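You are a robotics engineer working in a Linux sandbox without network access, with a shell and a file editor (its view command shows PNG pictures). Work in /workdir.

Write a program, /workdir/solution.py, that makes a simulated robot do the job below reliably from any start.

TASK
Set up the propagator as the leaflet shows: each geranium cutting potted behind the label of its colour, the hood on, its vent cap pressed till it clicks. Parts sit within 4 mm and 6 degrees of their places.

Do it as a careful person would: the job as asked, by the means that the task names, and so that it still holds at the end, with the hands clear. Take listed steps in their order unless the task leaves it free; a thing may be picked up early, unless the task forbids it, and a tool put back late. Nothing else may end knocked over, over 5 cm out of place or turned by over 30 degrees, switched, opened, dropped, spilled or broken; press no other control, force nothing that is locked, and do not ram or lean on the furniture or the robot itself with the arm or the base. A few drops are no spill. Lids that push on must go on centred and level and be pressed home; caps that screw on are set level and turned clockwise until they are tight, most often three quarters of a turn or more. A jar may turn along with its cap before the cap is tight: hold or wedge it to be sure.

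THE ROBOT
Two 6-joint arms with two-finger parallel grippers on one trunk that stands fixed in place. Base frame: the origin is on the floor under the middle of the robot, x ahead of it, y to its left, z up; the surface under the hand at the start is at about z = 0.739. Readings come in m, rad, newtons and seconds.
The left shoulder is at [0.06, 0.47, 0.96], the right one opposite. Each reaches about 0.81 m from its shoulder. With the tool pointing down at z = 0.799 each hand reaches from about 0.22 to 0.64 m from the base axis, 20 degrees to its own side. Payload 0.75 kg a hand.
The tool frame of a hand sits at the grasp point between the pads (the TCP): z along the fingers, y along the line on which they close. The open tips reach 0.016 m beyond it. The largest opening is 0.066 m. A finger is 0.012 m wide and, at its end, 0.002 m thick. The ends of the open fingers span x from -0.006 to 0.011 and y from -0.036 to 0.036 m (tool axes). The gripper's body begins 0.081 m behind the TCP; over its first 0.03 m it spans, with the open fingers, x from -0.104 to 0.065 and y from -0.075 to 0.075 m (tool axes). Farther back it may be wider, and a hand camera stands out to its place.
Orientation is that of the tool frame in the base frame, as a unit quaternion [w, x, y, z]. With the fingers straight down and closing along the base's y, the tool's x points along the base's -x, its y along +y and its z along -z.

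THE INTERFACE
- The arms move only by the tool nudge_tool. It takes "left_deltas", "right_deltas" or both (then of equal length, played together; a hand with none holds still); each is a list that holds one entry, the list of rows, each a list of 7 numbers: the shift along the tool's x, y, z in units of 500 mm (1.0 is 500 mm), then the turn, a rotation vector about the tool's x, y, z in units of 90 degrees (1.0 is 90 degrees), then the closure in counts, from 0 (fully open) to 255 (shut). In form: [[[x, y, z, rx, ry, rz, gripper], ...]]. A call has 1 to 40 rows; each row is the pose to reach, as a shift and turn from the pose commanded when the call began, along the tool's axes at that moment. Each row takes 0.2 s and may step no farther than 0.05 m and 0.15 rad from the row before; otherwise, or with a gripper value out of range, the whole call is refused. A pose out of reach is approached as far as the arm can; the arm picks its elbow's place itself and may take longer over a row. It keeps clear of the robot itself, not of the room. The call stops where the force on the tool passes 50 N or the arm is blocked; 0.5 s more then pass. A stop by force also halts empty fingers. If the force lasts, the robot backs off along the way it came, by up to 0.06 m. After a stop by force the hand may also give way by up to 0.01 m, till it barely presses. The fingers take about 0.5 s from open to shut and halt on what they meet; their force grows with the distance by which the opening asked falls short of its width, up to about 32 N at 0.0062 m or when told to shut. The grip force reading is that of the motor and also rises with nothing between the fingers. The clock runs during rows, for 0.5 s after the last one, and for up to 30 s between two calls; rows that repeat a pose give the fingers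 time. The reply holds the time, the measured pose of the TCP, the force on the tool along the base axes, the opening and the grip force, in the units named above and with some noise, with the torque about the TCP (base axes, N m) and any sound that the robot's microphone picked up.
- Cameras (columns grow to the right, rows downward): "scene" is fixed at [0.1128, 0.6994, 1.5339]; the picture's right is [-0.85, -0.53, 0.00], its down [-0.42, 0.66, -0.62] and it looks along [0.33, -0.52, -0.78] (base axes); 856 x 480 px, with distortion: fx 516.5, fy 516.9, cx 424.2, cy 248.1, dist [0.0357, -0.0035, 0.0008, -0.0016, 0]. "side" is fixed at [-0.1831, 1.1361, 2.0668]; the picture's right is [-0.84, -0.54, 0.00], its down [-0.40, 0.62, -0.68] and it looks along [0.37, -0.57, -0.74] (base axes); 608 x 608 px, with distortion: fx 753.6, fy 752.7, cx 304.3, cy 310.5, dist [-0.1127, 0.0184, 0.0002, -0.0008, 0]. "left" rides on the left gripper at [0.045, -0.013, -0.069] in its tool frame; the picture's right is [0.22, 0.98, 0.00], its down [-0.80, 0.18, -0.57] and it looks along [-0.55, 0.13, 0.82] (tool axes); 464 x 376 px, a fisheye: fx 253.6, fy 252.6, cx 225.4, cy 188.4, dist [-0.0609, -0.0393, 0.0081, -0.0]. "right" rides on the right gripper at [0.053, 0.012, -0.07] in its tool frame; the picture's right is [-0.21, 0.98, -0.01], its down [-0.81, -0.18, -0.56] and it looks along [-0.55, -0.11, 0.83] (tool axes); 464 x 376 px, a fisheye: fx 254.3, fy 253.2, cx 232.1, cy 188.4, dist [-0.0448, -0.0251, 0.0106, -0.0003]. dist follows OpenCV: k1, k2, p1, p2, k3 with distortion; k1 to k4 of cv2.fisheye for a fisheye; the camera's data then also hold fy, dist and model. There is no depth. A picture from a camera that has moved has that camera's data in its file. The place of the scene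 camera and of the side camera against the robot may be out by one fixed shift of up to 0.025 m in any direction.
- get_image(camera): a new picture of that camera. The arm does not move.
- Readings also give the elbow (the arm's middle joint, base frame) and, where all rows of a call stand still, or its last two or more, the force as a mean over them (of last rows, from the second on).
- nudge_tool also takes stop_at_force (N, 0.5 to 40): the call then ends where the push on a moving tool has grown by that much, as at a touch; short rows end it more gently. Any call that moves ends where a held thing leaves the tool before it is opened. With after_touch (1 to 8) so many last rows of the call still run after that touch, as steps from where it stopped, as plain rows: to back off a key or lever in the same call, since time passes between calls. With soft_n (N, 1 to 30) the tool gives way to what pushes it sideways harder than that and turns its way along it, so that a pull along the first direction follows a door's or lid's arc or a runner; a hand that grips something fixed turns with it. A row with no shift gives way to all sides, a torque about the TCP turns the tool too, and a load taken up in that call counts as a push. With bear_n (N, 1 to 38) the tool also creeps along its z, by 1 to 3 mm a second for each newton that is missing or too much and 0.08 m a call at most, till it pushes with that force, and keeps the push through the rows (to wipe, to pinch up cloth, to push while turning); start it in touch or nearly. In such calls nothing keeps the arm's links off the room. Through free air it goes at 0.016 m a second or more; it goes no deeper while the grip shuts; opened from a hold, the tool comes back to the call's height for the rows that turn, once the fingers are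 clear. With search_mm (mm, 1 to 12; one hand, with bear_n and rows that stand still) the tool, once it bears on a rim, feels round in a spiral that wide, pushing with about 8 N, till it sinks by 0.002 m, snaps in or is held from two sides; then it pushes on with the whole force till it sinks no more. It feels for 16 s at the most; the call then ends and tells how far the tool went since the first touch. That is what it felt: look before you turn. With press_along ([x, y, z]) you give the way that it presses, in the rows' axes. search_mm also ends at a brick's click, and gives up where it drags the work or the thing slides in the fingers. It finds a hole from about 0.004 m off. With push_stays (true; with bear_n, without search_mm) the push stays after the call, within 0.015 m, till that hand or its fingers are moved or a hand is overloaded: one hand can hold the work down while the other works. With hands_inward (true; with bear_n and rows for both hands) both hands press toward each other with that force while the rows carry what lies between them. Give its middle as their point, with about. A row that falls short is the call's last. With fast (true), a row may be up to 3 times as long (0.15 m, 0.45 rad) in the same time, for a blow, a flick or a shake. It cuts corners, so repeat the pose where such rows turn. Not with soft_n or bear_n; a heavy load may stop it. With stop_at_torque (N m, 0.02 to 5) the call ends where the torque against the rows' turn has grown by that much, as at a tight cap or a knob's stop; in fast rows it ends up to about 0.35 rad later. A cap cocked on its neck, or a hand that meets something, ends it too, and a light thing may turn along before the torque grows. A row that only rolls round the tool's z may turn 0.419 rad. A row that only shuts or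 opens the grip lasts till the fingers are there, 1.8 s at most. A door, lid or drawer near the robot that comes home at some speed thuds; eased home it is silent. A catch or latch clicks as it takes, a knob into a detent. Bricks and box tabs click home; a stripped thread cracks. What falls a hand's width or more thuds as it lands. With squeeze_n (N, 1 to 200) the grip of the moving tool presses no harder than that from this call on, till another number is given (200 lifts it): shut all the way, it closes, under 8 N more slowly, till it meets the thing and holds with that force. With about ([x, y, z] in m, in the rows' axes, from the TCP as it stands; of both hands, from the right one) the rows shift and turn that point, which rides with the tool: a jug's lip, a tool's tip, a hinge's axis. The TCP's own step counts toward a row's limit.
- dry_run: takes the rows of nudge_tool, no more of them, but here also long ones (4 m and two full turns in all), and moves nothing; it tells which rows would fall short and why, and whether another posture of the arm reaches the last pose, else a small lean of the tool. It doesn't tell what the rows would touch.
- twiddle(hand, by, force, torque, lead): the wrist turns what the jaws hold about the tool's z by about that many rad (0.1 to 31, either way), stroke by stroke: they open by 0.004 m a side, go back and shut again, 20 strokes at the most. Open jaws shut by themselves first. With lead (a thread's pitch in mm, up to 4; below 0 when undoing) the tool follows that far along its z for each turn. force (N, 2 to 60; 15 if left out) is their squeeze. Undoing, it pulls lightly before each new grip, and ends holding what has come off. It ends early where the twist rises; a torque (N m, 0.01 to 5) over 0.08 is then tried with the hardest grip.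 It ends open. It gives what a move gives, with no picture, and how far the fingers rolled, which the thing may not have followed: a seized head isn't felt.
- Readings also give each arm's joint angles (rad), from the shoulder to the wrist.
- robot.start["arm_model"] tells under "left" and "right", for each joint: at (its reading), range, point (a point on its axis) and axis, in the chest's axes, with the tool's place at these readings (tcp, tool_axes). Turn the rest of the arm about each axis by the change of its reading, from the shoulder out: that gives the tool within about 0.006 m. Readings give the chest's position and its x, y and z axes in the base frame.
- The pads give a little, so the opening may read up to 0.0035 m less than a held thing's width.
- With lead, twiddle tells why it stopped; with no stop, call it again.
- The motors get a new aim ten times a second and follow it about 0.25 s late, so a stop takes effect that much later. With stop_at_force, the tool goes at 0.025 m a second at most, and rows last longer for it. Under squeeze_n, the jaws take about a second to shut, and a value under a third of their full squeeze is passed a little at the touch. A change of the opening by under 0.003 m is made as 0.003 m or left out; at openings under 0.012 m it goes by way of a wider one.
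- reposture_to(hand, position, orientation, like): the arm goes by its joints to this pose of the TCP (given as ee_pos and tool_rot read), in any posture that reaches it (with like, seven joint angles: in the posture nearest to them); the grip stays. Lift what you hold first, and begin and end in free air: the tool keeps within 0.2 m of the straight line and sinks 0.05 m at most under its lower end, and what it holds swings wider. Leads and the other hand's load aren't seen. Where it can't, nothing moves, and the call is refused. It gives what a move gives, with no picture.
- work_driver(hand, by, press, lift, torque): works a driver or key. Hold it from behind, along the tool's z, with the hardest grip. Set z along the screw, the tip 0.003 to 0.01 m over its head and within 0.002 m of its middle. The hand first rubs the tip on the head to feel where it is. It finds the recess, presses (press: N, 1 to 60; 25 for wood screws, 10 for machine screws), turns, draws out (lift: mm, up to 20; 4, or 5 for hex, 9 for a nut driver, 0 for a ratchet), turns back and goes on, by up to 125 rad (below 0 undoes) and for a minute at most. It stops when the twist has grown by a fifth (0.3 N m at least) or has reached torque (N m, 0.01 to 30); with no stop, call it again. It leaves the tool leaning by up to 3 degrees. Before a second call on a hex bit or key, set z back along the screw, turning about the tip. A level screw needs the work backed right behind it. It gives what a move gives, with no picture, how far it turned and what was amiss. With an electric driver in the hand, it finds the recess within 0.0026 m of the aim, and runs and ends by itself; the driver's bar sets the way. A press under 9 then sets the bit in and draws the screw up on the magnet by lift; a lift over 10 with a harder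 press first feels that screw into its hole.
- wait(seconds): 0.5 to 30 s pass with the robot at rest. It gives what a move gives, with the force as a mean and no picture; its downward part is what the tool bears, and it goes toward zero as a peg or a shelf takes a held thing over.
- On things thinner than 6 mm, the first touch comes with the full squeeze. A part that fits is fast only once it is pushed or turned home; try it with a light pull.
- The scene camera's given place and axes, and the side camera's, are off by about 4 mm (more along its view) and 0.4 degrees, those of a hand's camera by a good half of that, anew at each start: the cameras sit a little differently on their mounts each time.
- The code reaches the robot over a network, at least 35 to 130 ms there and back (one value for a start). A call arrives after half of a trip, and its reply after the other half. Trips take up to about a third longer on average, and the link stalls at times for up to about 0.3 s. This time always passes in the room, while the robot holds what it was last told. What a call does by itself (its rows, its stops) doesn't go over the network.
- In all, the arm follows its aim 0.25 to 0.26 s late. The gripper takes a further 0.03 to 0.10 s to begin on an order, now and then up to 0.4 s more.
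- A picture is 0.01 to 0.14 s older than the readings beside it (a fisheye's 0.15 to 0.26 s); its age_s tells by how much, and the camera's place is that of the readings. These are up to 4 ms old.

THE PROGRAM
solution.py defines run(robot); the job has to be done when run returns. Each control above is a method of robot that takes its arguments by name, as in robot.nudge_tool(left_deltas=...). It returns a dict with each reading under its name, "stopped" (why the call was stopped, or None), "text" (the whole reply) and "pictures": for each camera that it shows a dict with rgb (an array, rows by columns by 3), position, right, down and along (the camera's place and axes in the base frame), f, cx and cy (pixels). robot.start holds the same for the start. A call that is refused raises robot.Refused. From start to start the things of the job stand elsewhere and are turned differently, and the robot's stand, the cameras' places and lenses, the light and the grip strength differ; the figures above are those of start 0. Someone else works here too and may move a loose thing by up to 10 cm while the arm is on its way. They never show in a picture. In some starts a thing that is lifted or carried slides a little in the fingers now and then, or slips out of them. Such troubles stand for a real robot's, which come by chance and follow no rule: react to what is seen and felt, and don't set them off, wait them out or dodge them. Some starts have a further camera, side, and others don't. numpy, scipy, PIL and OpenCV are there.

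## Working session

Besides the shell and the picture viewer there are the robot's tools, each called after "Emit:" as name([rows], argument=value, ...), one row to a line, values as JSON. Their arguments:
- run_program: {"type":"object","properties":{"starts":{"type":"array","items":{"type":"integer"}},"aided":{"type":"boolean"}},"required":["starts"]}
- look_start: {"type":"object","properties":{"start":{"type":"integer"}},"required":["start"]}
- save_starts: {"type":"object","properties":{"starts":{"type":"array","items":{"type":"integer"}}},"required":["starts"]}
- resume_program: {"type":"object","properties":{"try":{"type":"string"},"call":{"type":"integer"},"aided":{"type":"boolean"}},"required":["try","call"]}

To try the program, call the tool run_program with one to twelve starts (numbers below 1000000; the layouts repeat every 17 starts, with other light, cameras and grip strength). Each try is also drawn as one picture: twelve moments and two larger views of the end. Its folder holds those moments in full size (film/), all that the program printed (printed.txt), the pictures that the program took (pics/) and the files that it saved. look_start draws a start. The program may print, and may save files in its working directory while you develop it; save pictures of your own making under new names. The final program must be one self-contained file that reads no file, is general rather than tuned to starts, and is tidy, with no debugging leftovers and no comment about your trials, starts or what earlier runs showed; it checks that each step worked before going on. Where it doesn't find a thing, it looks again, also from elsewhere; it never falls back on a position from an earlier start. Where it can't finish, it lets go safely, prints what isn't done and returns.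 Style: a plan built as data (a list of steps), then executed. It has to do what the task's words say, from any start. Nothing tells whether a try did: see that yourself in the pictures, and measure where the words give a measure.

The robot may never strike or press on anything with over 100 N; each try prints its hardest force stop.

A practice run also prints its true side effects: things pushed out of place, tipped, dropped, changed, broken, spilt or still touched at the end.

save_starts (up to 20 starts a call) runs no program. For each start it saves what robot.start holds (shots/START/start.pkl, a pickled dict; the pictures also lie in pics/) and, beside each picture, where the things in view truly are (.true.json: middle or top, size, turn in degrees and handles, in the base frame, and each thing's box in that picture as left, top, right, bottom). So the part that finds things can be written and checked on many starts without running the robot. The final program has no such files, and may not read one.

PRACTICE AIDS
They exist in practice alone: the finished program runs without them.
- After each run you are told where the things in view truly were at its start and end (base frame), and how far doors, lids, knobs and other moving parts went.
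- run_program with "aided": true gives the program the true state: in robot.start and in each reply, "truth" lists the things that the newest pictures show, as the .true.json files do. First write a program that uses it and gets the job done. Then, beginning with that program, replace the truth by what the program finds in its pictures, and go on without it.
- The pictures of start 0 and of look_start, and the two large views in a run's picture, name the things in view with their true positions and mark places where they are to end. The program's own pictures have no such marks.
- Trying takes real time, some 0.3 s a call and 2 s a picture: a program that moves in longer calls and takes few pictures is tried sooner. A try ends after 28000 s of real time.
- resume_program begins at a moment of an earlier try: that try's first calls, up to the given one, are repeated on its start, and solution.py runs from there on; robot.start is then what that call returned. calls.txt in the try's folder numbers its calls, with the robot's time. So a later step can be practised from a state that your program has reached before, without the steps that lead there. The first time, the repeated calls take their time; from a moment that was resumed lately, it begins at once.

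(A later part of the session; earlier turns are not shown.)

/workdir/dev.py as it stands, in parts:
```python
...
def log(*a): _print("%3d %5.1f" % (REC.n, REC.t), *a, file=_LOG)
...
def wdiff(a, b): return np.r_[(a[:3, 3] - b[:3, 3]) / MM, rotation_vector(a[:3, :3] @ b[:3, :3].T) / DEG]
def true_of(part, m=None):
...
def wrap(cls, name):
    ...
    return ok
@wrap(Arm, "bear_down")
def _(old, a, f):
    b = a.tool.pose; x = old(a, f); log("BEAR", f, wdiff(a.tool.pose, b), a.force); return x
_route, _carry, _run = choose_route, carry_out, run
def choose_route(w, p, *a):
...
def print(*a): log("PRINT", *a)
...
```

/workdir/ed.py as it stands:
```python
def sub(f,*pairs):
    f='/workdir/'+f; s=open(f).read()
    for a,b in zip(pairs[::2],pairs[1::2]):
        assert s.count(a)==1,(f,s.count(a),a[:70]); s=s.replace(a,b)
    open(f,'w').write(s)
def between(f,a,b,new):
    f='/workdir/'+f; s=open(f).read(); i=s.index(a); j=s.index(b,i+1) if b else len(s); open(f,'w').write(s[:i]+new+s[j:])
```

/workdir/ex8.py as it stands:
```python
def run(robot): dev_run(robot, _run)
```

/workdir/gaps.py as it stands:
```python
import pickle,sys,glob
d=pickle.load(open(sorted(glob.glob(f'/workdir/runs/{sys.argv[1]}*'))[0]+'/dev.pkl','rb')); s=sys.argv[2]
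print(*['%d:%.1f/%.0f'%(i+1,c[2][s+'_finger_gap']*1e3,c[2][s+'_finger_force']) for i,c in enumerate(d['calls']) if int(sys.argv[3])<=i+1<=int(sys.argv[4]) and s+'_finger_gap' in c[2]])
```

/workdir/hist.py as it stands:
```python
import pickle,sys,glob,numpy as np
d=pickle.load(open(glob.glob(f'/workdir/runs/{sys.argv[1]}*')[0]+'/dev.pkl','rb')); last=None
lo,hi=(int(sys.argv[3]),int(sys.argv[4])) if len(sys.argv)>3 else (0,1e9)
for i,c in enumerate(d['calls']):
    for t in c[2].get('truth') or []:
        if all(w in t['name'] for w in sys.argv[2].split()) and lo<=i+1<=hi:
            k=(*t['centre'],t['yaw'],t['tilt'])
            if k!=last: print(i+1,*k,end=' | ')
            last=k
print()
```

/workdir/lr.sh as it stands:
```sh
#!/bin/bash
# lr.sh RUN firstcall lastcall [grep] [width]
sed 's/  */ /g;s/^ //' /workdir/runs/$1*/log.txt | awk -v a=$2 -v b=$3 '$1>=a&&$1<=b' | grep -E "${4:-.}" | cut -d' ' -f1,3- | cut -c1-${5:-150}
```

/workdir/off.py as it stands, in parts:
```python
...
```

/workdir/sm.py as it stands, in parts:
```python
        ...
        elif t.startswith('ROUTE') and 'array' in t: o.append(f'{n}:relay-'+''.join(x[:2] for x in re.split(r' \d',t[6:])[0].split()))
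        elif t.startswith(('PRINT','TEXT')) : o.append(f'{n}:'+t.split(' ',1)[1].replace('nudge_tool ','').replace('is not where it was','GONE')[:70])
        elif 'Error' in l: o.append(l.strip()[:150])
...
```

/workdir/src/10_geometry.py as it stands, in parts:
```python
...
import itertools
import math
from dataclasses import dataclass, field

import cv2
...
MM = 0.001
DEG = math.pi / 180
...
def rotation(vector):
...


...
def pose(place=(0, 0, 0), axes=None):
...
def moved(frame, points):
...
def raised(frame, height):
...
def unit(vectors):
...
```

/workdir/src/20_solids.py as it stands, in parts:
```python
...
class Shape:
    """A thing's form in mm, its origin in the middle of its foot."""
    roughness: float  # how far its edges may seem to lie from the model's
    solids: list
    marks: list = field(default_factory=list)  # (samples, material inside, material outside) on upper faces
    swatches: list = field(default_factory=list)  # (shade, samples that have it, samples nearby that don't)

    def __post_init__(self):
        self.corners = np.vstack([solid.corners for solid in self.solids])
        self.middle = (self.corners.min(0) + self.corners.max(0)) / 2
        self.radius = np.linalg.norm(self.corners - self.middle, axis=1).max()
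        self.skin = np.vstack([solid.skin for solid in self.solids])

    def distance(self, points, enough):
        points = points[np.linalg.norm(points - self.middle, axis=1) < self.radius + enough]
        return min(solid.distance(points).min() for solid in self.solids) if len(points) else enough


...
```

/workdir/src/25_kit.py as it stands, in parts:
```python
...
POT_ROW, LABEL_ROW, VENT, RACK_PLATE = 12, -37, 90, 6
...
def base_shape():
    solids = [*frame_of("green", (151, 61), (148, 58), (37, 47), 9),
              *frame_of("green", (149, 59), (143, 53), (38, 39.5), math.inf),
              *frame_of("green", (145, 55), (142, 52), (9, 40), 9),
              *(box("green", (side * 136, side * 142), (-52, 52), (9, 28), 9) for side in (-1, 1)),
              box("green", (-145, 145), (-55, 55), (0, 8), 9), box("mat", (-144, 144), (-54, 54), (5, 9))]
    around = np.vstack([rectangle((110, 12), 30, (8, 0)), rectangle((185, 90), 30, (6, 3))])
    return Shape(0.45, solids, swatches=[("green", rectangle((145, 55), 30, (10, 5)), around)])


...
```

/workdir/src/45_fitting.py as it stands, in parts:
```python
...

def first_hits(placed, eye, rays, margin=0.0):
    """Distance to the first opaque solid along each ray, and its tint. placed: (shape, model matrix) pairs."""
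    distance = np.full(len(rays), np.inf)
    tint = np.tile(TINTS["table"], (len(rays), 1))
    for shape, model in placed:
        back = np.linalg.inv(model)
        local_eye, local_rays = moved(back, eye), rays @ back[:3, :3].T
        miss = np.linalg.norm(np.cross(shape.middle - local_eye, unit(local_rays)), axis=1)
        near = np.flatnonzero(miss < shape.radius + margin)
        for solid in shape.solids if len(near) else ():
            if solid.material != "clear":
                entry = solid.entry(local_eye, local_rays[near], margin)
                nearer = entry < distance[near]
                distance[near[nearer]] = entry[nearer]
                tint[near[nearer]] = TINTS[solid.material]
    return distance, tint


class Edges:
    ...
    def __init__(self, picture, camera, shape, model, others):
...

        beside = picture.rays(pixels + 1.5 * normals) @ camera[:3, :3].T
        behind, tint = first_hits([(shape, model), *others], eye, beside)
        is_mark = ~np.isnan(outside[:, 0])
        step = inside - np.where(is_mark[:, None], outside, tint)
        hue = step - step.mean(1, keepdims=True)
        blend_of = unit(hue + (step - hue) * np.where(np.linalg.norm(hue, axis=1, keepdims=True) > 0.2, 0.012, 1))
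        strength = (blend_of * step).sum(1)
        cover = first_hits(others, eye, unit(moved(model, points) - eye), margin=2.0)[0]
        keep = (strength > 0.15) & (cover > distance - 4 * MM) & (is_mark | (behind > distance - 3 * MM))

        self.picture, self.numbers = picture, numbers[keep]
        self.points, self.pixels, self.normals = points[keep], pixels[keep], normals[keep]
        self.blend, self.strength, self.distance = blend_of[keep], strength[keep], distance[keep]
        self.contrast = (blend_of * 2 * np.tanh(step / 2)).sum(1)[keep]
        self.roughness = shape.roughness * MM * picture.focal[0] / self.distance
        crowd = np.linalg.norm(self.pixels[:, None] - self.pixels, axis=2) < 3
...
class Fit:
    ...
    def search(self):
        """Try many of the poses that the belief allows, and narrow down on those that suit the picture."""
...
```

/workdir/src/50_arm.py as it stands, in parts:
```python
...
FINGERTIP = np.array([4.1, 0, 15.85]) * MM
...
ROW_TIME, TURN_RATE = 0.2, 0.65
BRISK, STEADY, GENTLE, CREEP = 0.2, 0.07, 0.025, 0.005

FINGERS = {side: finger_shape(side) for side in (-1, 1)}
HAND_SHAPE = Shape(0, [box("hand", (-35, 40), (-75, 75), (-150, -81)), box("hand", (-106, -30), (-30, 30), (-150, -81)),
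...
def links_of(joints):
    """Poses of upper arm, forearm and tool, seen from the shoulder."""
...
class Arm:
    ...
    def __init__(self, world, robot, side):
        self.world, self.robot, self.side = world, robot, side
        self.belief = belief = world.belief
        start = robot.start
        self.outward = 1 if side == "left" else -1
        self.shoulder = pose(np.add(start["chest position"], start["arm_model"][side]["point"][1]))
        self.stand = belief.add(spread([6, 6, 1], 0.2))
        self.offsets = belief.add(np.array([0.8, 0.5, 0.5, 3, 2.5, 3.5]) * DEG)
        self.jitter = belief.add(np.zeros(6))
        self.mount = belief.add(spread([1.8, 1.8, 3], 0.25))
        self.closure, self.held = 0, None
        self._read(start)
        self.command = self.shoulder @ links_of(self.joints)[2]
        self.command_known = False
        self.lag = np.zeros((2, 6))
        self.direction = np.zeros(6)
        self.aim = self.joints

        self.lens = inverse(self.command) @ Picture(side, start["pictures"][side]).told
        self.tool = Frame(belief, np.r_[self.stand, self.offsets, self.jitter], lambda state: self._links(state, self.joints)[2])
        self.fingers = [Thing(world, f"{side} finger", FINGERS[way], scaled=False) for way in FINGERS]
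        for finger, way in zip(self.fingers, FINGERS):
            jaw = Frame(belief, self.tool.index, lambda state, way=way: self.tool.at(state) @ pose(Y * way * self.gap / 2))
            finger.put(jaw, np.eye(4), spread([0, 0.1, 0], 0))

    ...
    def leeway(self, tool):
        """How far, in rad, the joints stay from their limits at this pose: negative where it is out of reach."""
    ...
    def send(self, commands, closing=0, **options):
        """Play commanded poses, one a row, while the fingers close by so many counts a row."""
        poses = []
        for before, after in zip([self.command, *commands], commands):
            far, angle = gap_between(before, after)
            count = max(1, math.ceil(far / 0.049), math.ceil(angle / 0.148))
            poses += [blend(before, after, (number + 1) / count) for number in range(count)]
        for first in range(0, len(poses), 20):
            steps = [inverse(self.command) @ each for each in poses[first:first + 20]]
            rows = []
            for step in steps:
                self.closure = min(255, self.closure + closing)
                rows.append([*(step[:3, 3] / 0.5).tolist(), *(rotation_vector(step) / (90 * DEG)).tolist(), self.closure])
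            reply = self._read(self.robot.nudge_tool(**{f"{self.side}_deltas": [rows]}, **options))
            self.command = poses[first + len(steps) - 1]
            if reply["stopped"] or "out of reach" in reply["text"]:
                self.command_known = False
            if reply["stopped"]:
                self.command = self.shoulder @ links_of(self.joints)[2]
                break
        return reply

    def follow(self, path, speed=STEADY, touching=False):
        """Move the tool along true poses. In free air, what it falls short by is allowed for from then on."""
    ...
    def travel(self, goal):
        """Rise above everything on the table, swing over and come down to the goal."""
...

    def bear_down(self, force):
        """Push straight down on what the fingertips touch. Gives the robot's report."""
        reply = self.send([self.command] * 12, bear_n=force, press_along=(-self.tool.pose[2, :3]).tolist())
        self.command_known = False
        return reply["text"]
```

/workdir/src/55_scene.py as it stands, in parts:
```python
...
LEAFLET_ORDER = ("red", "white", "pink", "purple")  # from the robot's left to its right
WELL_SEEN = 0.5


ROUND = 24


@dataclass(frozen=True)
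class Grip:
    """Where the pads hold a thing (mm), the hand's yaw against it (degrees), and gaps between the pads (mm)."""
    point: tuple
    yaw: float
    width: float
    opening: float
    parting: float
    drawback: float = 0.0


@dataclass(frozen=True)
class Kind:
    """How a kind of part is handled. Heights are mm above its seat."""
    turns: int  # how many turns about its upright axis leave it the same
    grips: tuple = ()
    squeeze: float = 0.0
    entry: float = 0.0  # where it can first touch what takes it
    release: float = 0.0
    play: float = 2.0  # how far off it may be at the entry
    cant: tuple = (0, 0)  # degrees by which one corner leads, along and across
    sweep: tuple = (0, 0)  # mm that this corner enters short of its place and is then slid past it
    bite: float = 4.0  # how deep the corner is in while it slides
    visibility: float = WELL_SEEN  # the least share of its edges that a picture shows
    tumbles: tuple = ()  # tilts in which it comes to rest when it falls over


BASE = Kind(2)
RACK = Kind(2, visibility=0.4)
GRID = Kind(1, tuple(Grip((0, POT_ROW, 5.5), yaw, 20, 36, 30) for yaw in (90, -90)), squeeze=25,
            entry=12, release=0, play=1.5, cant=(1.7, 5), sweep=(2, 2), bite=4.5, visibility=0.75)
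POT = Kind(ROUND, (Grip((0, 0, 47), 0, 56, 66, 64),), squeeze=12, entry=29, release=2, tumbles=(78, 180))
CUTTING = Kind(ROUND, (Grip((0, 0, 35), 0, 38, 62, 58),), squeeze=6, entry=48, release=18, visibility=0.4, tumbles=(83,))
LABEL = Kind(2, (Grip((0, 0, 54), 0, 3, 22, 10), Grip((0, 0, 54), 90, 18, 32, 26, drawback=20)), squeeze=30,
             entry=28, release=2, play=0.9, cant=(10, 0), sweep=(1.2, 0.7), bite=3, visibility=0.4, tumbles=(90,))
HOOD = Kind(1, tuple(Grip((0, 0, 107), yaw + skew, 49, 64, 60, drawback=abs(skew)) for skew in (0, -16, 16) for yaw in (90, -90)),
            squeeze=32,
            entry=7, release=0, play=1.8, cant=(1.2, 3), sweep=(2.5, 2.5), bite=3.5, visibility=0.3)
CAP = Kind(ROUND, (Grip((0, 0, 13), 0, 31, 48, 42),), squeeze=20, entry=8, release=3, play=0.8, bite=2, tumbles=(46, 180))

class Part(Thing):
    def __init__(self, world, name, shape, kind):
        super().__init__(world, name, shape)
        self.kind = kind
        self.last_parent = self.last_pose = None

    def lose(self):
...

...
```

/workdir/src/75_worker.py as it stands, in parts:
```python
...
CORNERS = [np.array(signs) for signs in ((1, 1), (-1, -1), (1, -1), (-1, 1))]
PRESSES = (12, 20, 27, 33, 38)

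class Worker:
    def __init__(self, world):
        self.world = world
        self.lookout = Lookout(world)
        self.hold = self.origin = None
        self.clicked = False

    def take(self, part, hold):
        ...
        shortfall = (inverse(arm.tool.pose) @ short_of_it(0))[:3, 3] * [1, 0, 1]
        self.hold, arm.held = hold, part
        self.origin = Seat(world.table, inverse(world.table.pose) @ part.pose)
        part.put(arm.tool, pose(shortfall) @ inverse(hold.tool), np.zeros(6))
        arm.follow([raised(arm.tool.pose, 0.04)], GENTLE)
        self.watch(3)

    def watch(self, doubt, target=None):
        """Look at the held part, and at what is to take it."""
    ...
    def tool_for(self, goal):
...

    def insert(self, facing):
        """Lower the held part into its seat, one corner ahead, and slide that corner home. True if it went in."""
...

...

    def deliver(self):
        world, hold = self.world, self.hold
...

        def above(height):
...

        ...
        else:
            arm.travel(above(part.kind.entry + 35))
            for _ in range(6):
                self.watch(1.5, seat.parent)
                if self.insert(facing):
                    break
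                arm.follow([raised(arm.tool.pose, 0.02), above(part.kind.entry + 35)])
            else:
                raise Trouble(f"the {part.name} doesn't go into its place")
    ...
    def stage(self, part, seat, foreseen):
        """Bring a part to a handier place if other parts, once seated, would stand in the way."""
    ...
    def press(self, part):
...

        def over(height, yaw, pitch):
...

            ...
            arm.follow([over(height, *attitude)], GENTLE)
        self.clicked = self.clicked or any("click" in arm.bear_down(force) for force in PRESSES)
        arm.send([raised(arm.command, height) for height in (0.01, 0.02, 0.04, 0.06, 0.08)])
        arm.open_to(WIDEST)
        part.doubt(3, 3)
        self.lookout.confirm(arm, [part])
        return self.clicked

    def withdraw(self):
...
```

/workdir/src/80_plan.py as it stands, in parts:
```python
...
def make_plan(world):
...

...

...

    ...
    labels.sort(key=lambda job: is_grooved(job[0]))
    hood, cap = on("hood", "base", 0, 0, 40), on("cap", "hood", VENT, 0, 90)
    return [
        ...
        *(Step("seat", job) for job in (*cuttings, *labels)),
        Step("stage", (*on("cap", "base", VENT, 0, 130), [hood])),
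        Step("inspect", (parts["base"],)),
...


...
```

```bash
cd /workdir && cat > /tmp/e1.py <<'EOF'
import sys; sys.path.insert(0,'/workdir')
from ed import *
sub('src/50_arm.py',
'''        self.closure, self.held = 0, None
''','''        self.closure, self.held, self.clicked = 0, None, False
''',
'''            self.command = poses[first + len(steps) - 1]
''','''            self.command = poses[first + len(steps) - 1]
            self.clicked |= bool(CLICK.search(reply["text"]))
''',
'''BRISK, STEADY, GENTLE, CREEP = 0.2, 0.07, 0.025, 0.005
''','''BRISK, STEADY, GENTLE, CREEP = 0.2, 0.07, 0.025, 0.005
CLICK = re.compile("heard:.*(click|snap)")
''')
between('src/50_arm.py','    def bear_down(',None,'''    def press_down(self, forces):
        """Push on what lies under the fingertips, harder and harder until it clicks, and ease off again."""
        start = moved(self.tool.pose, FINGERTIP)

        def recentred(rise):
            drift = (moved(self.tool.pose, FINGERTIP) - start) * [1, 1, 0]
            return [pose((Z * rise - drift) * share) @ self.command for share in (0.25, 0.5, 0.75, 1)]

        for force in itertools.takewhile(lambda _: not self.clicked, forces):
            commands = recentred(0)
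            self.send(commands + commands[-1:] * 8, bear_n=force, press_along=(-self.tool.pose[2, :3]).tolist())
        for _ in range(15):
            if moved(self.tool.pose, FINGERTIP)[2] < start[2] + 0.015:
                self.send(recentred(0.012))
        self._lose_command()


''')
sub('src/50_arm.py',
'''            if reply["stopped"] or "out of reach" in reply["text"]:
                self.command_known = False
            if reply["stopped"]:
                self.command = self.shoulder @ links_of(self.joints)[2]
                break
        return reply
''','''            self.command_known &= "out of reach" not in reply["text"]
            if reply["stopped"]:
                self._lose_command()
                break
        return reply

    def _lose_command(self):
        self.command, self.command_known = self.shoulder @ links_of(self.joints)[2], False
''',
'''        self.command = self.shoulder @ links_of(self.joints)[2]
        self.command_known = False
        self.lag''','''        self._lose_command()
        self.lag''')
sub('src/10_geometry.py','import math\n','import math\nimport re\n')

between('src/55_scene.py','@dataclass(frozen=True)\nclass Kind','class Part(Thing)','''@dataclass(frozen=True)
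class Kind:
    """How a kind of part is handled. Heights are mm above its seat.

    A stage of the way in tells where the leading corner is: its height, how far it is past its place along and
    across the part (mm), and by how many degrees it leads along and across."""
    turns: int  # how many turns about its upright axis leave it the same
    grips: tuple = ()
    squeeze: float = 0.0
    way_in: tuple = ()
    release: float = 0.0
    play: float = 2.0  # how far off it may be at the first stage
    visibility: float = WELL_SEEN  # the least share of its edges that a picture shows
    tumbles: tuple = ()  # tilts in which it comes to rest when it falls over


BASE = Kind(2, visibility=0.4)
RACK = Kind(2, visibility=0.4)
GRID = Kind(1, tuple(Grip((0, POT_ROW, 5.5), yaw, 20, 36, 30) for yaw in (90, -90)), squeeze=25,
            way_in=((16, -3, -3, 1.7, 5), (7.5, -3, -3, 1.7, 5), (7.5, 2.5, -3, 1.7, 5), (7.5, 1.7, -3, 0, 5),
                    (7.5, 1, 3, 0, 5), (6.5, 0.5, 1.7, 0, 0)),
            play=1.5, visibility=0.75)
POT = Kind(ROUND, (Grip((0, 0, 47), 0, 56, 66, 64),), squeeze=12, way_in=((33,),), release=2, tumbles=(78, 180))
CUTTING = Kind(ROUND, (Grip((0, 0, 35), 0, 38, 62, 58),), squeeze=6, way_in=((52,),), release=18,
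               visibility=0.4, tumbles=(83,))
LABEL = Kind(2, (Grip((0, 0, 54), 0, 3, 22, 10), Grip((0, 0, 54), 90, 18, 32, 26, drawback=20)), squeeze=30,
             way_in=((32, -1.2, -0.7, 10), (25, -1.2, -0.7, 10), (25, -1.2, 0.7, 10), (25, 1.2, 0.7, 10), (24, 0.8, 0.5)),
             release=2, play=0.9, visibility=0.4, tumbles=(90,))
HOOD = Kind(1, tuple(Grip((0, 0, 107), yaw + skew, 49, 64, 60, abs(skew)) for skew in (0, -16, 16) for yaw in (90, -90)),
            squeeze=32,
            way_in=((11, -5.5, -5.5, 2, 5), (2.5, -5.5, -5.5, 2, 5), (2.5, 4, -5.5, 2, 5), (2.5, 3, -5.5, 0, 5),
                    (2.5, 1.5, 4, 0, 5), (2, 1, 2.5, 0, 0)),
            play=2.5, visibility=0.3)
CAP = Kind(ROUND, (Grip((0, 0, 13), 0, 31, 48, 42),), squeeze=20, way_in=((9,),), release=-1, play=0.8,
           visibility=0.4, tumbles=(46, 180))


''')
sub('src/55_scene.py','@dataclass(frozen=True)\nclass Kind','@dataclass(frozen=True, eq=False)\nclass Kind','WELL_SEEN = 0.5\n\n\nROUND','WELL_SEEN = 0.5\nROUND')

between('src/75_worker.py','    def insert(','    def deliver(','''    def insert(self, facing, attempt):
        """Lower the held part into its seat along its way in. True if it went home."""
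        world, arm, seat = self.world, self.hold.arm, self.hold.seat
        part, kind = arm.held, arm.held.kind
        foot = part.shape.corners[part.shape.corners[:, 2] < 1] * MM * world.size

        def goal(corner, height, along=0.0, across=0.0, cant_along=0.0, cant_across=0.0):
            pivot = np.r_[corner * foot[:, :2].max(0), 0]
            cant = np.cross(Z, np.r_[corner * (cant_along, cant_across), 0]) * DEG
            place = np.r_[corner * (along, across), height] * MM * world.size
            return seat.pose(world) @ pose(place + pivot, rotation(cant)) @ pose(-pivot) @ facing

        def move(speed, *stages):
            """Gives how far the foot's corners stay from the last stage."""
            goals = [goal(leading, *stage) for stage in stages]
            arm.follow([pose(trim) @ self.tool_for(each) for each in goals], speed, touching=True)
            return moved(part.pose, foot) - moved(goals[-1], foot)

        hover, *sweep = kind.way_in
        corners = sorted(CORNERS, key=lambda corner: -arm.leeway(self.tool_for(goal(corner, *hover))))
        leading, trim = corners[attempt % 2], np.zeros(3)
        for gain in (0.7, 0.5, 0.4):
            move(GENTLE, (hover[0] + 14, *hover[1:]), hover)
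            if kind.play < 1:
                self.watch(0.1, seat.parent)
            miss = (part.pose - goal(leading, *hover))[:3, 3]
            trim -= gain * miss
            if np.abs(miss @ seat.pose(world)[:3, :2]).max() < kind.play * MM:
                break
        if sweep:
            trim[2] -= min(0.7 * move(CREEP, sweep[0])[:, 2].mean(), kind.play * MM)
            move(CREEP, *sweep)
        level = kind.way_in[-1][0]
        heights = np.linspace(level, kind.release, math.ceil((level - kind.release) / 10) + 1)[1:]
        return all(move(GENTLE, (height,))[:, 2].max() < 4.5 * MM for height in heights)

''')
sub('src/75_worker.py',
'''            arm.travel(above(part.kind.entry + 35))
            for _ in range(6):
                self.watch(1.5, seat.parent)
                if self.insert(facing):
                    break
                arm.follow([raised(arm.tool.pose, 0.02), above(part.kind.entry + 35)])
''','''            outlook = part.kind.way_in[0][0] + 30
            arm.travel(above(outlook))
            for attempt in range(6):
                self.watch(1.5, seat.parent)
                if self.insert(facing, attempt):
                    break
                arm.follow([raised(arm.tool.pose, 0.02), above(outlook)])
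''',
'''        self.clicked = self.clicked or any("click" in arm.bear_down(force) for force in PRESSES)
        arm.send([raised(arm.command, height) for height in (0.01, 0.02, 0.04, 0.06, 0.08)])
''','''        arm.press_down(PRESSES)
        arm.travel(over(60, *attitude))
''',
'''        return self.clicked
''','''        return any(each.clicked for each in world.arms.values())
''',
'''        self.clicked = False
''','',
'''        self.hold, arm.held = hold, part
''','''        self.hold, arm.held = hold, part
        for each in world.arms.values():
            each.clicked = False
''',
'PRESSES = (12, 20, 27, 33, 38)','PRESSES = (8, 14, 20, 26, 32, 38)')
sub('src/80_plan.py','VENT, 0, 90)','VENT, 0, 93)','VENT, 0, 130)','VENT, 0, 133)')
sub('src/20_solids.py','''samples nearby that don't)
''','''samples nearby that don't)
    faint: bool = False  # its edges don't show through clear plastic
''')
sub('src/25_kit.py','''30, (10, 5)), around)])''','''30, (10, 5)), around)], faint=True)''')
sub('src/45_fitting.py','def first_hits(placed, eye, rays, margin=0.0):','def first_hits(placed, eye, rays, margin=0.0, veiled=False):',
'if solid.material != "clear":','if veiled or solid.material != "clear":',
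'unit(moved(model, points) - eye), margin=2.0)[0]','unit(moved(model, points) - eye), 2.0, shape.faint)[0]')
sub('dev.py','''@wrap(Arm, "bear_down")
def _(old, a, f):
    b = a.tool.pose; x = old(a, f); log("BEAR", f, wdiff(a.tool.pose, b), a.force); return x
''','''@wrap(Arm, "press_down")
def _(old, a, f):
    PRESS[:] = [a.tool.pose]; old(a, f); PRESS.clear()
PRESS = []
@wrap(Arm, "send")
def _(old, a, *args, **k):
    x = old(a, *args, **k)
    if PRESS: log("BEAR", k.get("bear_n"), wdiff(a.tool.pose, PRESS[0])[:3], a.force)
    return x
''')
EOF
python /tmp/e1.py && cat src/*.py dev.py ex8.py > solution.py && python -c "import solution" ; rm -f log.txt; python slides.py 014 015; python gaps.py 015_start21 left 205 240 | head -50
```

```text
014_start0 43 grid [ 4 -5  5] tilt1 gap+0.0 | 220 cutting [-4 -6 -1] tilt0 gap+0.0
014_start4 45 grid [2 3 4] tilt1 gap+0.0 | 73 grid [ 0 -1 -6] tilt5 gap+0.4
014_start9 44 grid [ 1 13  1] tilt1 gap+0.0 | 89 pot [7 0 1] tilt1 gap+0.0 | 112 pot [2 7 1] tilt1 gap+0.0 | 157 pot [5 3 1] tilt1 gap+0.0 | 245 cutting [ 4  6 -2] tilt0 gap+0.0 | 268 cutting [ 8 -6 -2] tilt1 gap+0.0 | 291 cutting [-1 -9  0] tilt1 gap+0.0 | 315 label [ 4 -1  4] tilt1 gap+0.0
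015_start21 145 pot [ 1  6 -2] tilt1 gap+0.0 | 168 cutting [-6 -2  2] tilt2 gap-0.1 | 216 cutting [-10   6  28] tilt7 gap+0.0 | 376 label [-5  2 -5] tilt1 gap+0.0
015_start29 
015_start34 71 pot [10  1  0] tilt0 gap+0.0 | 202 cutting [ 5 11  2] tilt0 gap+0.0 | 203 cutting [-7 -1 -6] tilt1 gap+0.0 | 228 cutting [-4  0  8] tilt2 gap-0.4
206:62.8/0 207:62.8/0 209:62.8/0 211:62.8/0 212:62.8/0 213:38.7/6 214:38.7/6 216:38.7/5 218:38.7/5 219:38.7/5 220:38.5/5 221:38.7/5 222:39.0/6 223:38.4/5 225:38.4/4 226:38.4/5 227:38.4/5 228:38.4/5 229:38.5/5 230:38.5/5 232:38.5/6 233:38.5/5 234:38.5/5 235:38.5/5 236:38.5/5 237:38.5/5 238:58.5/0 239:58.3/0 240:66.0/0
```

```bash
cd /workdir && cat > /tmp/e2.py <<'EOF'
import sys; sys.path.insert(0,'/workdir')
from ed import *
sub('dev.py','''PRESS = []
''','''PRESS, GRIPPED = [], {}
@wrap(Thing, "put")
def _(old, p, parent, *a):
    if isinstance(p, Part) and p.parent and any(parent is x.tool for x in p.world.arms.values()):
        t = true_of(p); GRIPPED[p.name] = (p.middle - t["centre"]) if t else 0
    old(p, parent, *a)
@wrap(Worker, "watch")
def _(old, k, *a):
    p = k.hold.arm.held; m = p.middle
    try: old(k, *a)
    finally:
        t = true_of(p, m)
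        if t:
            d = (t["centre"] - m + GRIPPED.get(p.name, 0)) / MM
            if np.linalg.norm(d) > 3.5: log("SLIDE", p.name, d.round().astype(int), "tilt", t.get("tilt"), "left", p.parent and round(np.linalg.norm(t["centre"] - p.middle + GRIPPED.get(p.name, 0)) / MM))
''')
sub('sm.py',"elif t.startswith(('PRINT','TEXT')) :","elif t.startswith('SLIDE'): o.append(f'{n}:'+t)\n        elif t.startswith(('PRINT','TEXT')) :")
EOF
python /tmp/e2.py; rm slides.py; echo 'cat src/*.py dev.py ex8.py > solution.py' > mk.sh; sh mk.sh
```

```text
(no output)
```

Emit:
run_program(starts=[18,22,24,31], aided=true)

```text
start 18: the program ran to its end; ended at 886 s after 497 calls; force stops 0; side effects: cut plant0 was dropped, not set down; picture: runs/016_start18/film.png
truly, at the start (base frame, m): propagator base middle [0.487, 0.141, 0.773], turned -90.0 degrees; pot grid middle [0.352, 0.152, 0.753], turned -92.0 degrees; clay pot middle [0.358, 0.352, 0.775], turned -127.0 degrees; red geranium cutting middle [0.442, -0.067, 0.8], turned -118.0 degrees; red plant label middle [0.563, 0.482, 0.785], turned 73.0 degrees; clay pot middle [0.291, 0.507, 0.775], turned -98.0 degrees; white geranium cutting middle [0.356, -0.17, 0.8], turned -126.0 degrees; white plant label middle [0.532, 0.391, 0.785], turned 93.0 degrees; clay pot middle [0.456, 0.343, 0.775], turned -71.0 degrees; pink geranium cutting middle [0.362, -0.034, 0.8], turned -134.0 degrees; pink plant label middle [0.564, 0.428, 0.785], turned 82.0 degrees; clay pot middle [0.396, 0.481, 0.775], turned -118.0 degrees; purple geranium cutting middle [0.472, -0.187, 0.8], turned -43.0 degrees; purple plant label middle [0.531, 0.343, 0.785], turned 88.0 degrees; clear hood middle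 [0.65, 0.07, 0.807], turned -83.0 degrees; vent cap middle [0.601, -0.119, 0.758], turned -98.0 degrees
truly, at the end (base frame, m): propagator base middle [0.483, 0.142, 0.773], turned -90.0 degrees; pot grid middle [0.482, 0.143, 0.781], turned -90.0 degrees; clay pot middle [0.496, 0.041, 0.783], turned 51.0 degrees; red geranium cutting middle [0.294, 0.664, 0.773], turned 40.0 degrees; red plant label middle [0.445, 0.244, 0.788], turned 90.0 degrees; clay pot middle [0.268, 0.702, 0.773], turned -138.0 degrees; white geranium cutting middle [0.494, 0.175, 0.812], turned -22.0 degrees; white plant label middle [0.445, 0.176, 0.788], turned 90.0 degrees; clay pot middle [0.496, 0.177, 0.783], turned -75.0 degrees; pink geranium cutting middle [0.496, 0.108, 0.812], turned -145.0 degrees; pink plant label middle [0.446, 0.108, 0.788], turned -90.0 degrees; clay pot middle [0.495, 0.109, 0.783], turned -146.0 degrees; purple geranium cutting middle [0.497, 0.041, 0.812], turned -54.0 degrees; purple plant label middle [0.446, 0.041, 0.788], turned 90.0 degrees; clear hood middle [0.65, 0.07, 0.807], turned -83.0 degrees; vent cap middle [0.335, -0.007, 0.758], turned -53.0 degrees
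% ([sc for sc, T in SCORES if T is place][0], sup)); return sup
                                                          ~~~~~~~~~~~~~~~~~~~~~~~~~~~~~~~~~~~~~~^^^
IndexError: list index out of range

start 22: the program ran to its end; ended at 771 s after 468 calls; force stops 0; side effects: none; picture: runs/016_start22/film.png
truly, at the start (base frame, m): propagator base middle [0.487, 0.284, 0.768], turned -88.0 degrees; pot grid middle [0.322, 0.308, 0.75], turned -88.0 degrees; clay pot middle [0.279, 0.504, 0.771], turned -72.0 degrees; red geranium cutting middle [0.509, 0.084, 0.794], turned -85.0 degrees; red plant label middle [0.643, 0.616, 0.78], turned -86.0 degrees; clay pot middle [0.261, 0.619, 0.771], turned -59.0 degrees; white geranium cutting middle [0.295, 0.108, 0.794], turned -36.0 degrees; white plant label middle [0.637, 0.559, 0.78], turned -94.0 degrees; clay pot middle [0.438, 0.483, 0.771], turned -105.0 degrees; pink geranium cutting middle [0.333, -0.028, 0.794], turned -130.0 degrees; pink plant label middle [0.637, 0.521, 0.78], turned -81.0 degrees; clay pot middle [0.372, 0.581, 0.771], turned -121.0 degrees; purple geranium cutting middle [0.502, 0.006, 0.794], turned -120.0 degrees; purple plant label middle [0.643, 0.697, 0.78], turned -81.0 degrees; clear hood middle [0.641, 0.293, 0.801], turned -77.0 degrees; vent cap middle [0.58, 0.117, 0.755], turned 37.0 degrees
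truly, at the end (base frame, m): propagator base middle [0.493, 0.281, 0.768], turned -86.0 degrees; pot grid middle [0.494, 0.281, 0.776], turned -86.0 degrees; clay pot middle [0.503, 0.314, 0.778], turned -20.0 degrees; red geranium cutting middle [0.495, 0.378, 0.805], turned -104.0 degrees; red plant label middle [0.452, 0.375, 0.783], turned 94.0 degrees; clay pot middle [0.508, 0.249, 0.778], turned -161.0 degrees; white geranium cutting middle [0.501, 0.315, 0.805], turned -31.0 degrees; white plant label middle [0.457, 0.311, 0.783], turned -87.0 degrees; clay pot middle [0.499, 0.378, 0.778], turned -3.0 degrees; pink geranium cutting middle [0.508, 0.25, 0.805], turned -7.0 degrees; pink plant label middle [0.461, 0.247, 0.783], turned -86.0 degrees; clay pot middle [0.512, 0.185, 0.778], turned -174.0 degrees; purple geranium cutting middle [0.513, 0.185, 0.805], turned -33.0 degrees; purple plant label middle [0.465, 0.182, 0.783], turned -86.0 degrees; clear hood middle [0.494, 0.28, 0.839], turned -86.0 degrees; vent cap middle [0.5, 0.195, 0.881], turned -18.0 degrees

start 24: the program ran to its end; ended at 393 s after 228 calls; force stops 0; side effects: cut pot1 is still touched; picture: runs/016_start24/film.png
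truly, at the start (base frame, m): propagator base middle [0.525, 0.184, 0.766], turned -98.0 degrees; pot grid middle [0.37, 0.246, 0.748], turned -95.0 degrees; clay pot middle [0.394, 0.457, 0.769], turned -109.0 degrees; red geranium cutting middle [0.437, -0.033, 0.792], turned -91.0 degrees; red plant label middle [0.623, 0.457, 0.778], turned 99.0 degrees; clay pot middle [0.413, 0.548, 0.769], turned -86.0 degrees; white geranium cutting middle [0.317, -0.089, 0.792], turned -104.0 degrees; white plant label middle [0.652, 0.425, 0.778], turned 103.0 degrees; clay pot middle [0.475, 0.412, 0.769], turned -104.0 degrees; pink geranium cutting middle [0.335, 0.0, 0.792], turned 158.0 degrees; pink plant label middle [0.645, 0.566, 0.778], turned 103.0 degrees; clay pot middle [0.5, 0.526, 0.769], turned -83.0 degrees; purple geranium cutting middle [0.486, -0.103, 0.792], turned -68.0 degrees; purple plant label middle [0.623, 0.508, 0.778], turned 97.0 degrees; clear hood middle [0.676, 0.164, 0.799], turned -104.0 degrees; vent cap middle [0.519, -0.005, 0.752], turned -93.0 degrees
truly, at the end (base frame, m): propagator base middle [0.53, 0.176, 0.766], turned -99.0 degrees; pot grid middle [0.529, 0.176, 0.774], turned -99.0 degrees; clay pot middle [0.557, 0.27, 0.776], turned -160.0 degrees; red geranium cutting middle [0.555, 0.27, 0.804], turned -97.0 degrees; red plant label middle [0.623, 0.457, 0.778], turned 99.0 degrees; clay pot middle [0.472, 0.101, 0.906], turned -125.0 degrees; white geranium cutting middle [0.464, 0.123, 0.921], turned 19.0 degrees; white plant label middle [0.652, 0.425, 0.778], turned 103.0 degrees; clay pot middle [0.536, 0.141, 0.776], turned 31.0 degrees; pink geranium cutting middle [0.335, 0.0, 0.792], turned 158.0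 degrees; pink plant label middle [0.645, 0.566, 0.778], turned 103.0 degrees; clay pot middle [0.525, 0.078, 0.776], turned -167.0 degrees; purple geranium cutting middle [0.486, -0.103, 0.792], turned -68.0 degrees; purple plant label middle [0.623, 0.508, 0.778], turned 97.0 degrees; clear hood middle [0.676, 0.164, 0.799], turned -104.0 degrees; vent cap middle [0.519, -0.005, 0.752], turned -93.0 degrees
% ([sc for sc, T in SCORES if T is place][0], sup)); return sup
                                                          ~~~~~~~~~~~~~~~~~~~~~~~~~~~~~~~~~~~~~~^^^
IndexError: list index out of range

start 31: the program ran to its end; ended at 409 s after 231 calls; force stops 0; side effects: none; picture: runs/016_start31/film.png
truly, at the start (base frame, m): propagator base middle [0.539, 0.075, 0.765], turned -95.0 degrees; pot grid middle [0.385, 0.098, 0.746], turned -97.0 degrees; clay pot middle [0.366, 0.317, 0.767], turned -80.0 degrees; red geranium cutting middle [0.498, -0.181, 0.791], turned -86.0 degrees; red plant label middle [0.621, 0.424, 0.777], turned -121.0 degrees; clay pot middle [0.422, 0.484, 0.767], turned -57.0 degrees; white geranium cutting middle [0.329, -0.115, 0.791], turned -112.0 degrees; white plant label middle [0.608, 0.365, 0.777], turned 74.0 degrees; clay pot middle [0.495, 0.292, 0.767], turned -91.0 degrees; pink geranium cutting middle [0.449, -0.115, 0.791], turned -119.0 degrees; pink plant label middle [0.559, 0.303, 0.777], turned -95.0 degrees; clay pot middle [0.517, 0.365, 0.767], turned -97.0 degrees; purple geranium cutting middle [0.379, -0.169, 0.791], turned -97.0 degrees; purple plant label middle [0.595, 0.337, 0.777], turned 77.0 degrees; clear hood middle [0.708, 0.061, 0.798], turned -100.0 degrees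; vent cap middle [0.556, -0.212, 0.751], turned -136.0 degrees
truly, at the end (base frame, m): propagator base middle [0.539, 0.074, 0.765], turned -95.0 degrees; pot grid middle [0.54, 0.075, 0.773], turned -95.0 degrees; clay pot middle [0.56, 0.173, 0.775], turned 79.0 degrees; red geranium cutting middle [0.556, 0.174, 0.803], turned -114.0 degrees; red plant label middle [0.621, 0.424, 0.777], turned -121.0 degrees; clay pot middle [0.549, 0.04, 0.775], turned -62.0 degrees; white geranium cutting middle [0.329, -0.115, 0.791], turned -112.0 degrees; white plant label middle [0.608, 0.365, 0.777], turned 74.0 degrees; clay pot middle [0.543, -0.026, 0.775], turned 161.0 degrees; pink geranium cutting middle [0.554, 0.108, 0.803], turned -50.0 degrees; pink plant label middle [0.559, 0.303, 0.777], turned -95.0 degrees; clay pot middle [0.554, 0.108, 0.775], turned -48.0 degrees; purple geranium cutting middle [0.379, -0.169, 0.791], turned -97.0 degrees; purple plant label middle [0.595, 0.337, 0.777], turned 77.0 degrees; clear hood middle [0.708, 0.061, 0.798], turned -100.0 degrees; vent cap middle [0.556, -0.212, 0.751], turned -136.0 degrees
% ([sc for sc, T in SCORES if T is place][0], sup)); return sup
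                                                          ~~~~~~~~~~~~~~~~~~~~~~~~~~~~~~~~~~~~~~^^^
IndexError: list index out of range
```

```bash
cd /workdir; python sm.py 016
```

```text
## 016_start18 172:seat red cutting: the base GONE | 181:FIND base 0.21+0.52 e3 | 183:seat white cutting: the white cutting GONE | 193:FIND white cutting 0.81+0.96 e0 | 198:seat white cutting: the white cutting GONE | 208:FIND white cutting 0.81+0.96 e0 | 213:seat white cutting: the white cutting GONE | 223:FIND white cutting 0.82+0.96 e1 | 228:seat white cutting: the white cutting GONE | 238:FIND white cutting 0.80+0.96 e0 | 243:seat white cutting: the white cutting GONE | 253:FIND white cutting 0.82+0.96 e0 | 255:heard: thud | 271:SLIDE white cutting [-2 -6 1] tilt 1 left 6 | 439:ins-rela | 443:SLIDE red label [-3 -1 -1] tilt 10 left 4 | 445:SLIDE red label [-4 -1 -1] tilt 10 left 4 | 457:relay-ca | IndexError: list index out of range
## 016_start22 123:seat red pot: the red pot GONE | 132:FIND red pot 0.61+0.98 e1 | 304:ins-pila | 370:ins-rela | 383:relay-ca | 451:heard: snap | 468:The propagator is set up.
## 016_start24 100:seat white pot: the white pot GONE | 109:FIND white pot 0.85+0.98 e5 | 133:seat red pot: the red pot GONE | 142:FIND red pot 0.74+0.99 e5 | 204:SLIDE white cutting [-1 -3 0] tilt 1 left 4 | 219:seat white cutting: the white cutting is not seen in its place | IndexError: list index out of range
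## 016_start31 29:FIND white cutting 0.28+0.95 e127 | 147:relay-recu | 205:SLIDE white cutting [-1 1 -42] tilt 0 left 42 | 207:SLIDE white cutting [-105 -225 -96] tilt 0 left 266 | 222:seat white cutting: the white cutting is not seen in its place | IndexError: list index out of range
```

```bash
cd /workdir && ./lr.sh 016_start18 150 200 'look|PRINT|COLOUR|ROUTE|INSERT|SEAT|CHECK|shut' 150; ./lr.sh 016_start18 250 258 . 130; python hist.py 016_start18 "red cutting" 150 300
```

```text
150 look#45 l red cutting n1 1.00 err[ 3.7 2.1 -0. ] yaw0 tilt 0/0
153 shut gap 37.7
157 look#47 l base n4 0.96 err[ 1.2 4.6 -0.1] yaw-0 tilt 0/0
162 INSERT red cutting True [ 0.6 0.2 19. ]
166 look#48 l base n4 0.71 red pot:0.3 err[ 0.3 4.8 -0. ] yaw0 tilt 0/0
166 COLOUR red cutting -0.01
168 look#49 l base n6 0.46 base:0.4 grid:0.3 red pot:0.0 white pot:0.3 err[-0.1 4.9 -0.1] yaw-0 tilt 0/0
168 COLOUR red cutting 0.00
170 look#50 l base n6 0.65 red pot:0.1 white pot:0.2 err[-0.3 4.1 -0. ] yaw1 tilt 0/0
170 COLOUR red cutting 0.00
172 look#51 l base n4 0.27 base:0.3 grid:0.3 red pot:0.1 white pot:0.2 err[-0.3 4.1 -0. ] yaw1 tilt 0/0
172 look#51 l base n4 0.30 base:0.3 grid:0.4 red pot:0.1 white pot:0.4 err[-0.3 4.1 -0. ] yaw1 tilt 0/0
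172 COLOUR base -0.01
172 PRINT seat red cutting: the base is not where it was
181 SEAT red cutting True [-0. 0. -0.] 0 err[ 84.4 188.6 -148.3] yaw0 tilt 0/31
181 SEAT red cutting True [-0. 0. -0.] 0 err[ 84.4 188.6 -148.3] yaw0 tilt 0/31
181 === CHECKPOINT seat white cutting
181 ROUTE white cutting 13.0 ('left', 40, 0.0, False) 1s
183 look#57 l white cutting n1 0.03 err[ 0.6 -0.7 0.1] yaw0 tilt 0/0
183 look#57 l white cutting n1 0.05 err[ 0.6 -0.7 0.1] yaw0 tilt 0/0
183 COLOUR white cutting -0.02
183 PRINT seat white cutting: the white cutting is not where it was
193 ROUTE white cutting 13.0 ('left', 40, 0.0, False) 1s
198 look#63 l white cutting n1 0.05 err[ 0.2 0.1 -0. ] yaw0 tilt 0/0
198 look#63 l white cutting n1 0.16 err[ 0.2 0.1 -0. ] yaw0 tilt 0/0
198 COLOUR white cutting -0.06
198 PRINT seat white cutting: the white cutting is not where it was
250 move r [ 303.7 -208.8 222. ] miss [-1.1 -0.1 -0.7 -0. 0.2 0. ] F [-6.5 -6.6 -2.3]
252 move r [ 376.3 -280.1 198.8] miss [ 1.2 0.8 -0.5 -0.3 -0.1 0.2] F [ 6.9 6.1 -0.3]
253 FIND white cutting 0.82+0.96 err[-0.5 0.3 -0.2] yaw0 tilt 0/0 of 0.82+0.96
253 ROUTE white cutting 12.9 ('left', 40, 0.0, False) 1s
255 TEXT nudge_tool heard: thud
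255 move r [ 310. -670. 250.7] miss [-0.5 0.4 0.1 0.2 -0.1 -0. ] F [ 6.7 -5.4 1.8]
257 move l [276.7 -74.5 143.9] miss [-2.4 2.3 -2.2 0.8 0.3 0. ] F [-3.6 7.8 1.6]
258 look#87 l white cutting n1 1.00 err[ 0.1 -0.7 -0.2] yaw0 tilt 0/0
150 0.442 -0.067 0.8 -118.0 0 | 153 0.441 -0.067 0.8 -118.0 0 | 154 0.44 -0.068 0.84 -118.0 0 | 156 0.496 0.244 0.898 -83.0 1 | 158 0.493 0.244 0.867 -83.0 1 | 159 0.494 0.245 0.858 -83.0 1 | 160 0.494 0.245 0.849 -83.0 1 | 161 0.494 0.245 0.842 -83.0 1 | 162 0.494 0.245 0.833 -83.0 1 | 163 0.494 0.245 0.817 -83.0 1 | 164 0.483 0.263 0.889 -83.0 0 | 165 0.484 0.263 0.89 -83.0 0 | 167 0.438 0.294 0.924 -92.0 25 | 169 0.436 0.196 0.921 -12.0 25 | 171 0.418 0.245 0.923 -52.0 25 | 173 0.32 0.665 1.01 5.0 25 | 176 0.445 0.246 0.958 -123.0 31 | 178 0.418 0.13 0.976 -68.0 46 | 180 0.413 0.059 0.963 -3.0 31 | 182 0.271 -0.078 0.894 -88.0 11 | 184 0.418 0.578 0.976 -10.0 19 | 185 0.318 0.664 1.007 6.0 25 | 189 0.318 0.664 1.006 6.0 25 | 194 0.318 0.664 1.005 6.0 26 | 196 0.369 0.013 0.9 -75.0 7 | 197 0.269 -0.073 0.891 -87.0 12 | 199 0.416 0.579 0.978 -11.0 20 | 200 0.319 0.664 1.005 5.0 27 | 203 0.32 0.665 1.005 4.0 28 | 205 0.32 0.665 1.005 3.0 28 | 209 0.32 0.665 1.004 3.0 29 | 211 0.37 0.011 0.902 -79.0 7 | 212 0.27 -0.078 0.893 -91.0 12 | 214 0.415 0.581 0.978 -13.0 20 | 215 0.318 0.666 1.005 4.0 27 | 222 0.318 0.666 1.004 4.0 27 | 224 0.317 0.666 1.004 4.0 27 | 225 0.317 0.666 1.004 4.0 26 | 226 0.369 0.014 0.898 -78.0 7 | 227 0.27 -0.076 0.889 -90.0 12 | 229 0.416 0.58 0.974 -13.0 20 | 230 0.319 0.665 1.005 3.0 27 | 237 0.319 0.665 1.005 3.0 26 | 241 0.369 0.015 0.895 -78.0 7 | 242 0.271 -0.074 0.888 -90.0 12 | 244 0.415 0.581 0.977 -13.0 19 | 245 0.317 0.664 1.005 3.0 26 | 252 0.317 0.664 1.005 3.0 25 | 254 0.311 0.669 0.98 23.0 32 | 255 0.294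 0.664 0.773 40.0 81 | 256 0.294 0.664 0.773 40.0 82 | 
```

```bash
cd /workdir && python see.py 016_start18 3 1.2 43r 45r 47r 48r 49r 57r; python - <<'EOF'
import json,glob
for f in sorted(glob.glob('/workdir/shots/1/pics/*scene.true.json')+glob.glob('/workdir/shots/7/pics/*scene.true.json')):
    d=json.load(open(f)); d=d if isinstance(d,list) else d.get('things',d)
    for t in d:
        if 'cutting' in t['name']: print(t)
EOF
```

```text
{'name': 'red geranium cutting', 'centre': [0.442, -0.067, 0.8], 'size': [0.048, 0.046, 0.101], 'yaw': -118.0, 'tilt': 0, 'foot_top_z': [0.749, 0.85], 'box': [519, 142, 541, 188]}
{'name': 'white geranium cutting', 'centre': [0.356, -0.171, 0.8], 'size': [0.049, 0.047, 0.101], 'yaw': -126.0, 'tilt': 0, 'foot_top_z': [0.749, 0.85], 'box': [573, 131, 598, 177]}
{'name': 'pink geranium cutting', 'centre': [0.362, -0.034, 0.8], 'size': [0.047, 0.047, 0.101], 'yaw': -134.0, 'tilt': 0, 'foot_top_z': [0.749, 0.85], 'box': [550, 160, 577, 207]}
{'name': 'purple geranium cutting', 'centre': [0.472, -0.187, 0.8], 'size': [0.047, 0.049, 0.101], 'yaw': -43.0, 'tilt': 0, 'foot_top_z': [0.749, 0.85], 'box': [529, 117, 551, 160]}
{'name': 'red geranium cutting', 'centre': [0.437, -0.033, 0.792], 'size': [0.046, 0.044, 0.096], 'yaw': -91.0, 'tilt': 0, 'foot_top_z': [0.744, 0.84], 'box': [452, 133, 475, 176]}
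{'name': 'white geranium cutting', 'centre': [0.317, -0.089, 0.792], 'size': [0.047, 0.045, 0.096], 'yaw': -104.0, 'tilt': 0, 'foot_top_z': [0.744, 0.84], 'box': [509, 121, 532, 163]}
{'name': 'pink geranium cutting', 'centre': [0.335, 0.0, 0.792], 'size': [0.045, 0.045, 0.096], 'yaw': 158.0, 'tilt': 0, 'foot_top_z': [0.744, 0.84], 'box': [501, 145, 523, 189]}
{'name': 'purple geranium cutting', 'centre': [0.486, -0.102, 0.792], 'size': [0.045, 0.047, 0.096], 'yaw': -68.0, 'tilt': 0, 'foot_top_z': [0.744, 0.84], 'box': [433, 113, 454, 156]}
```

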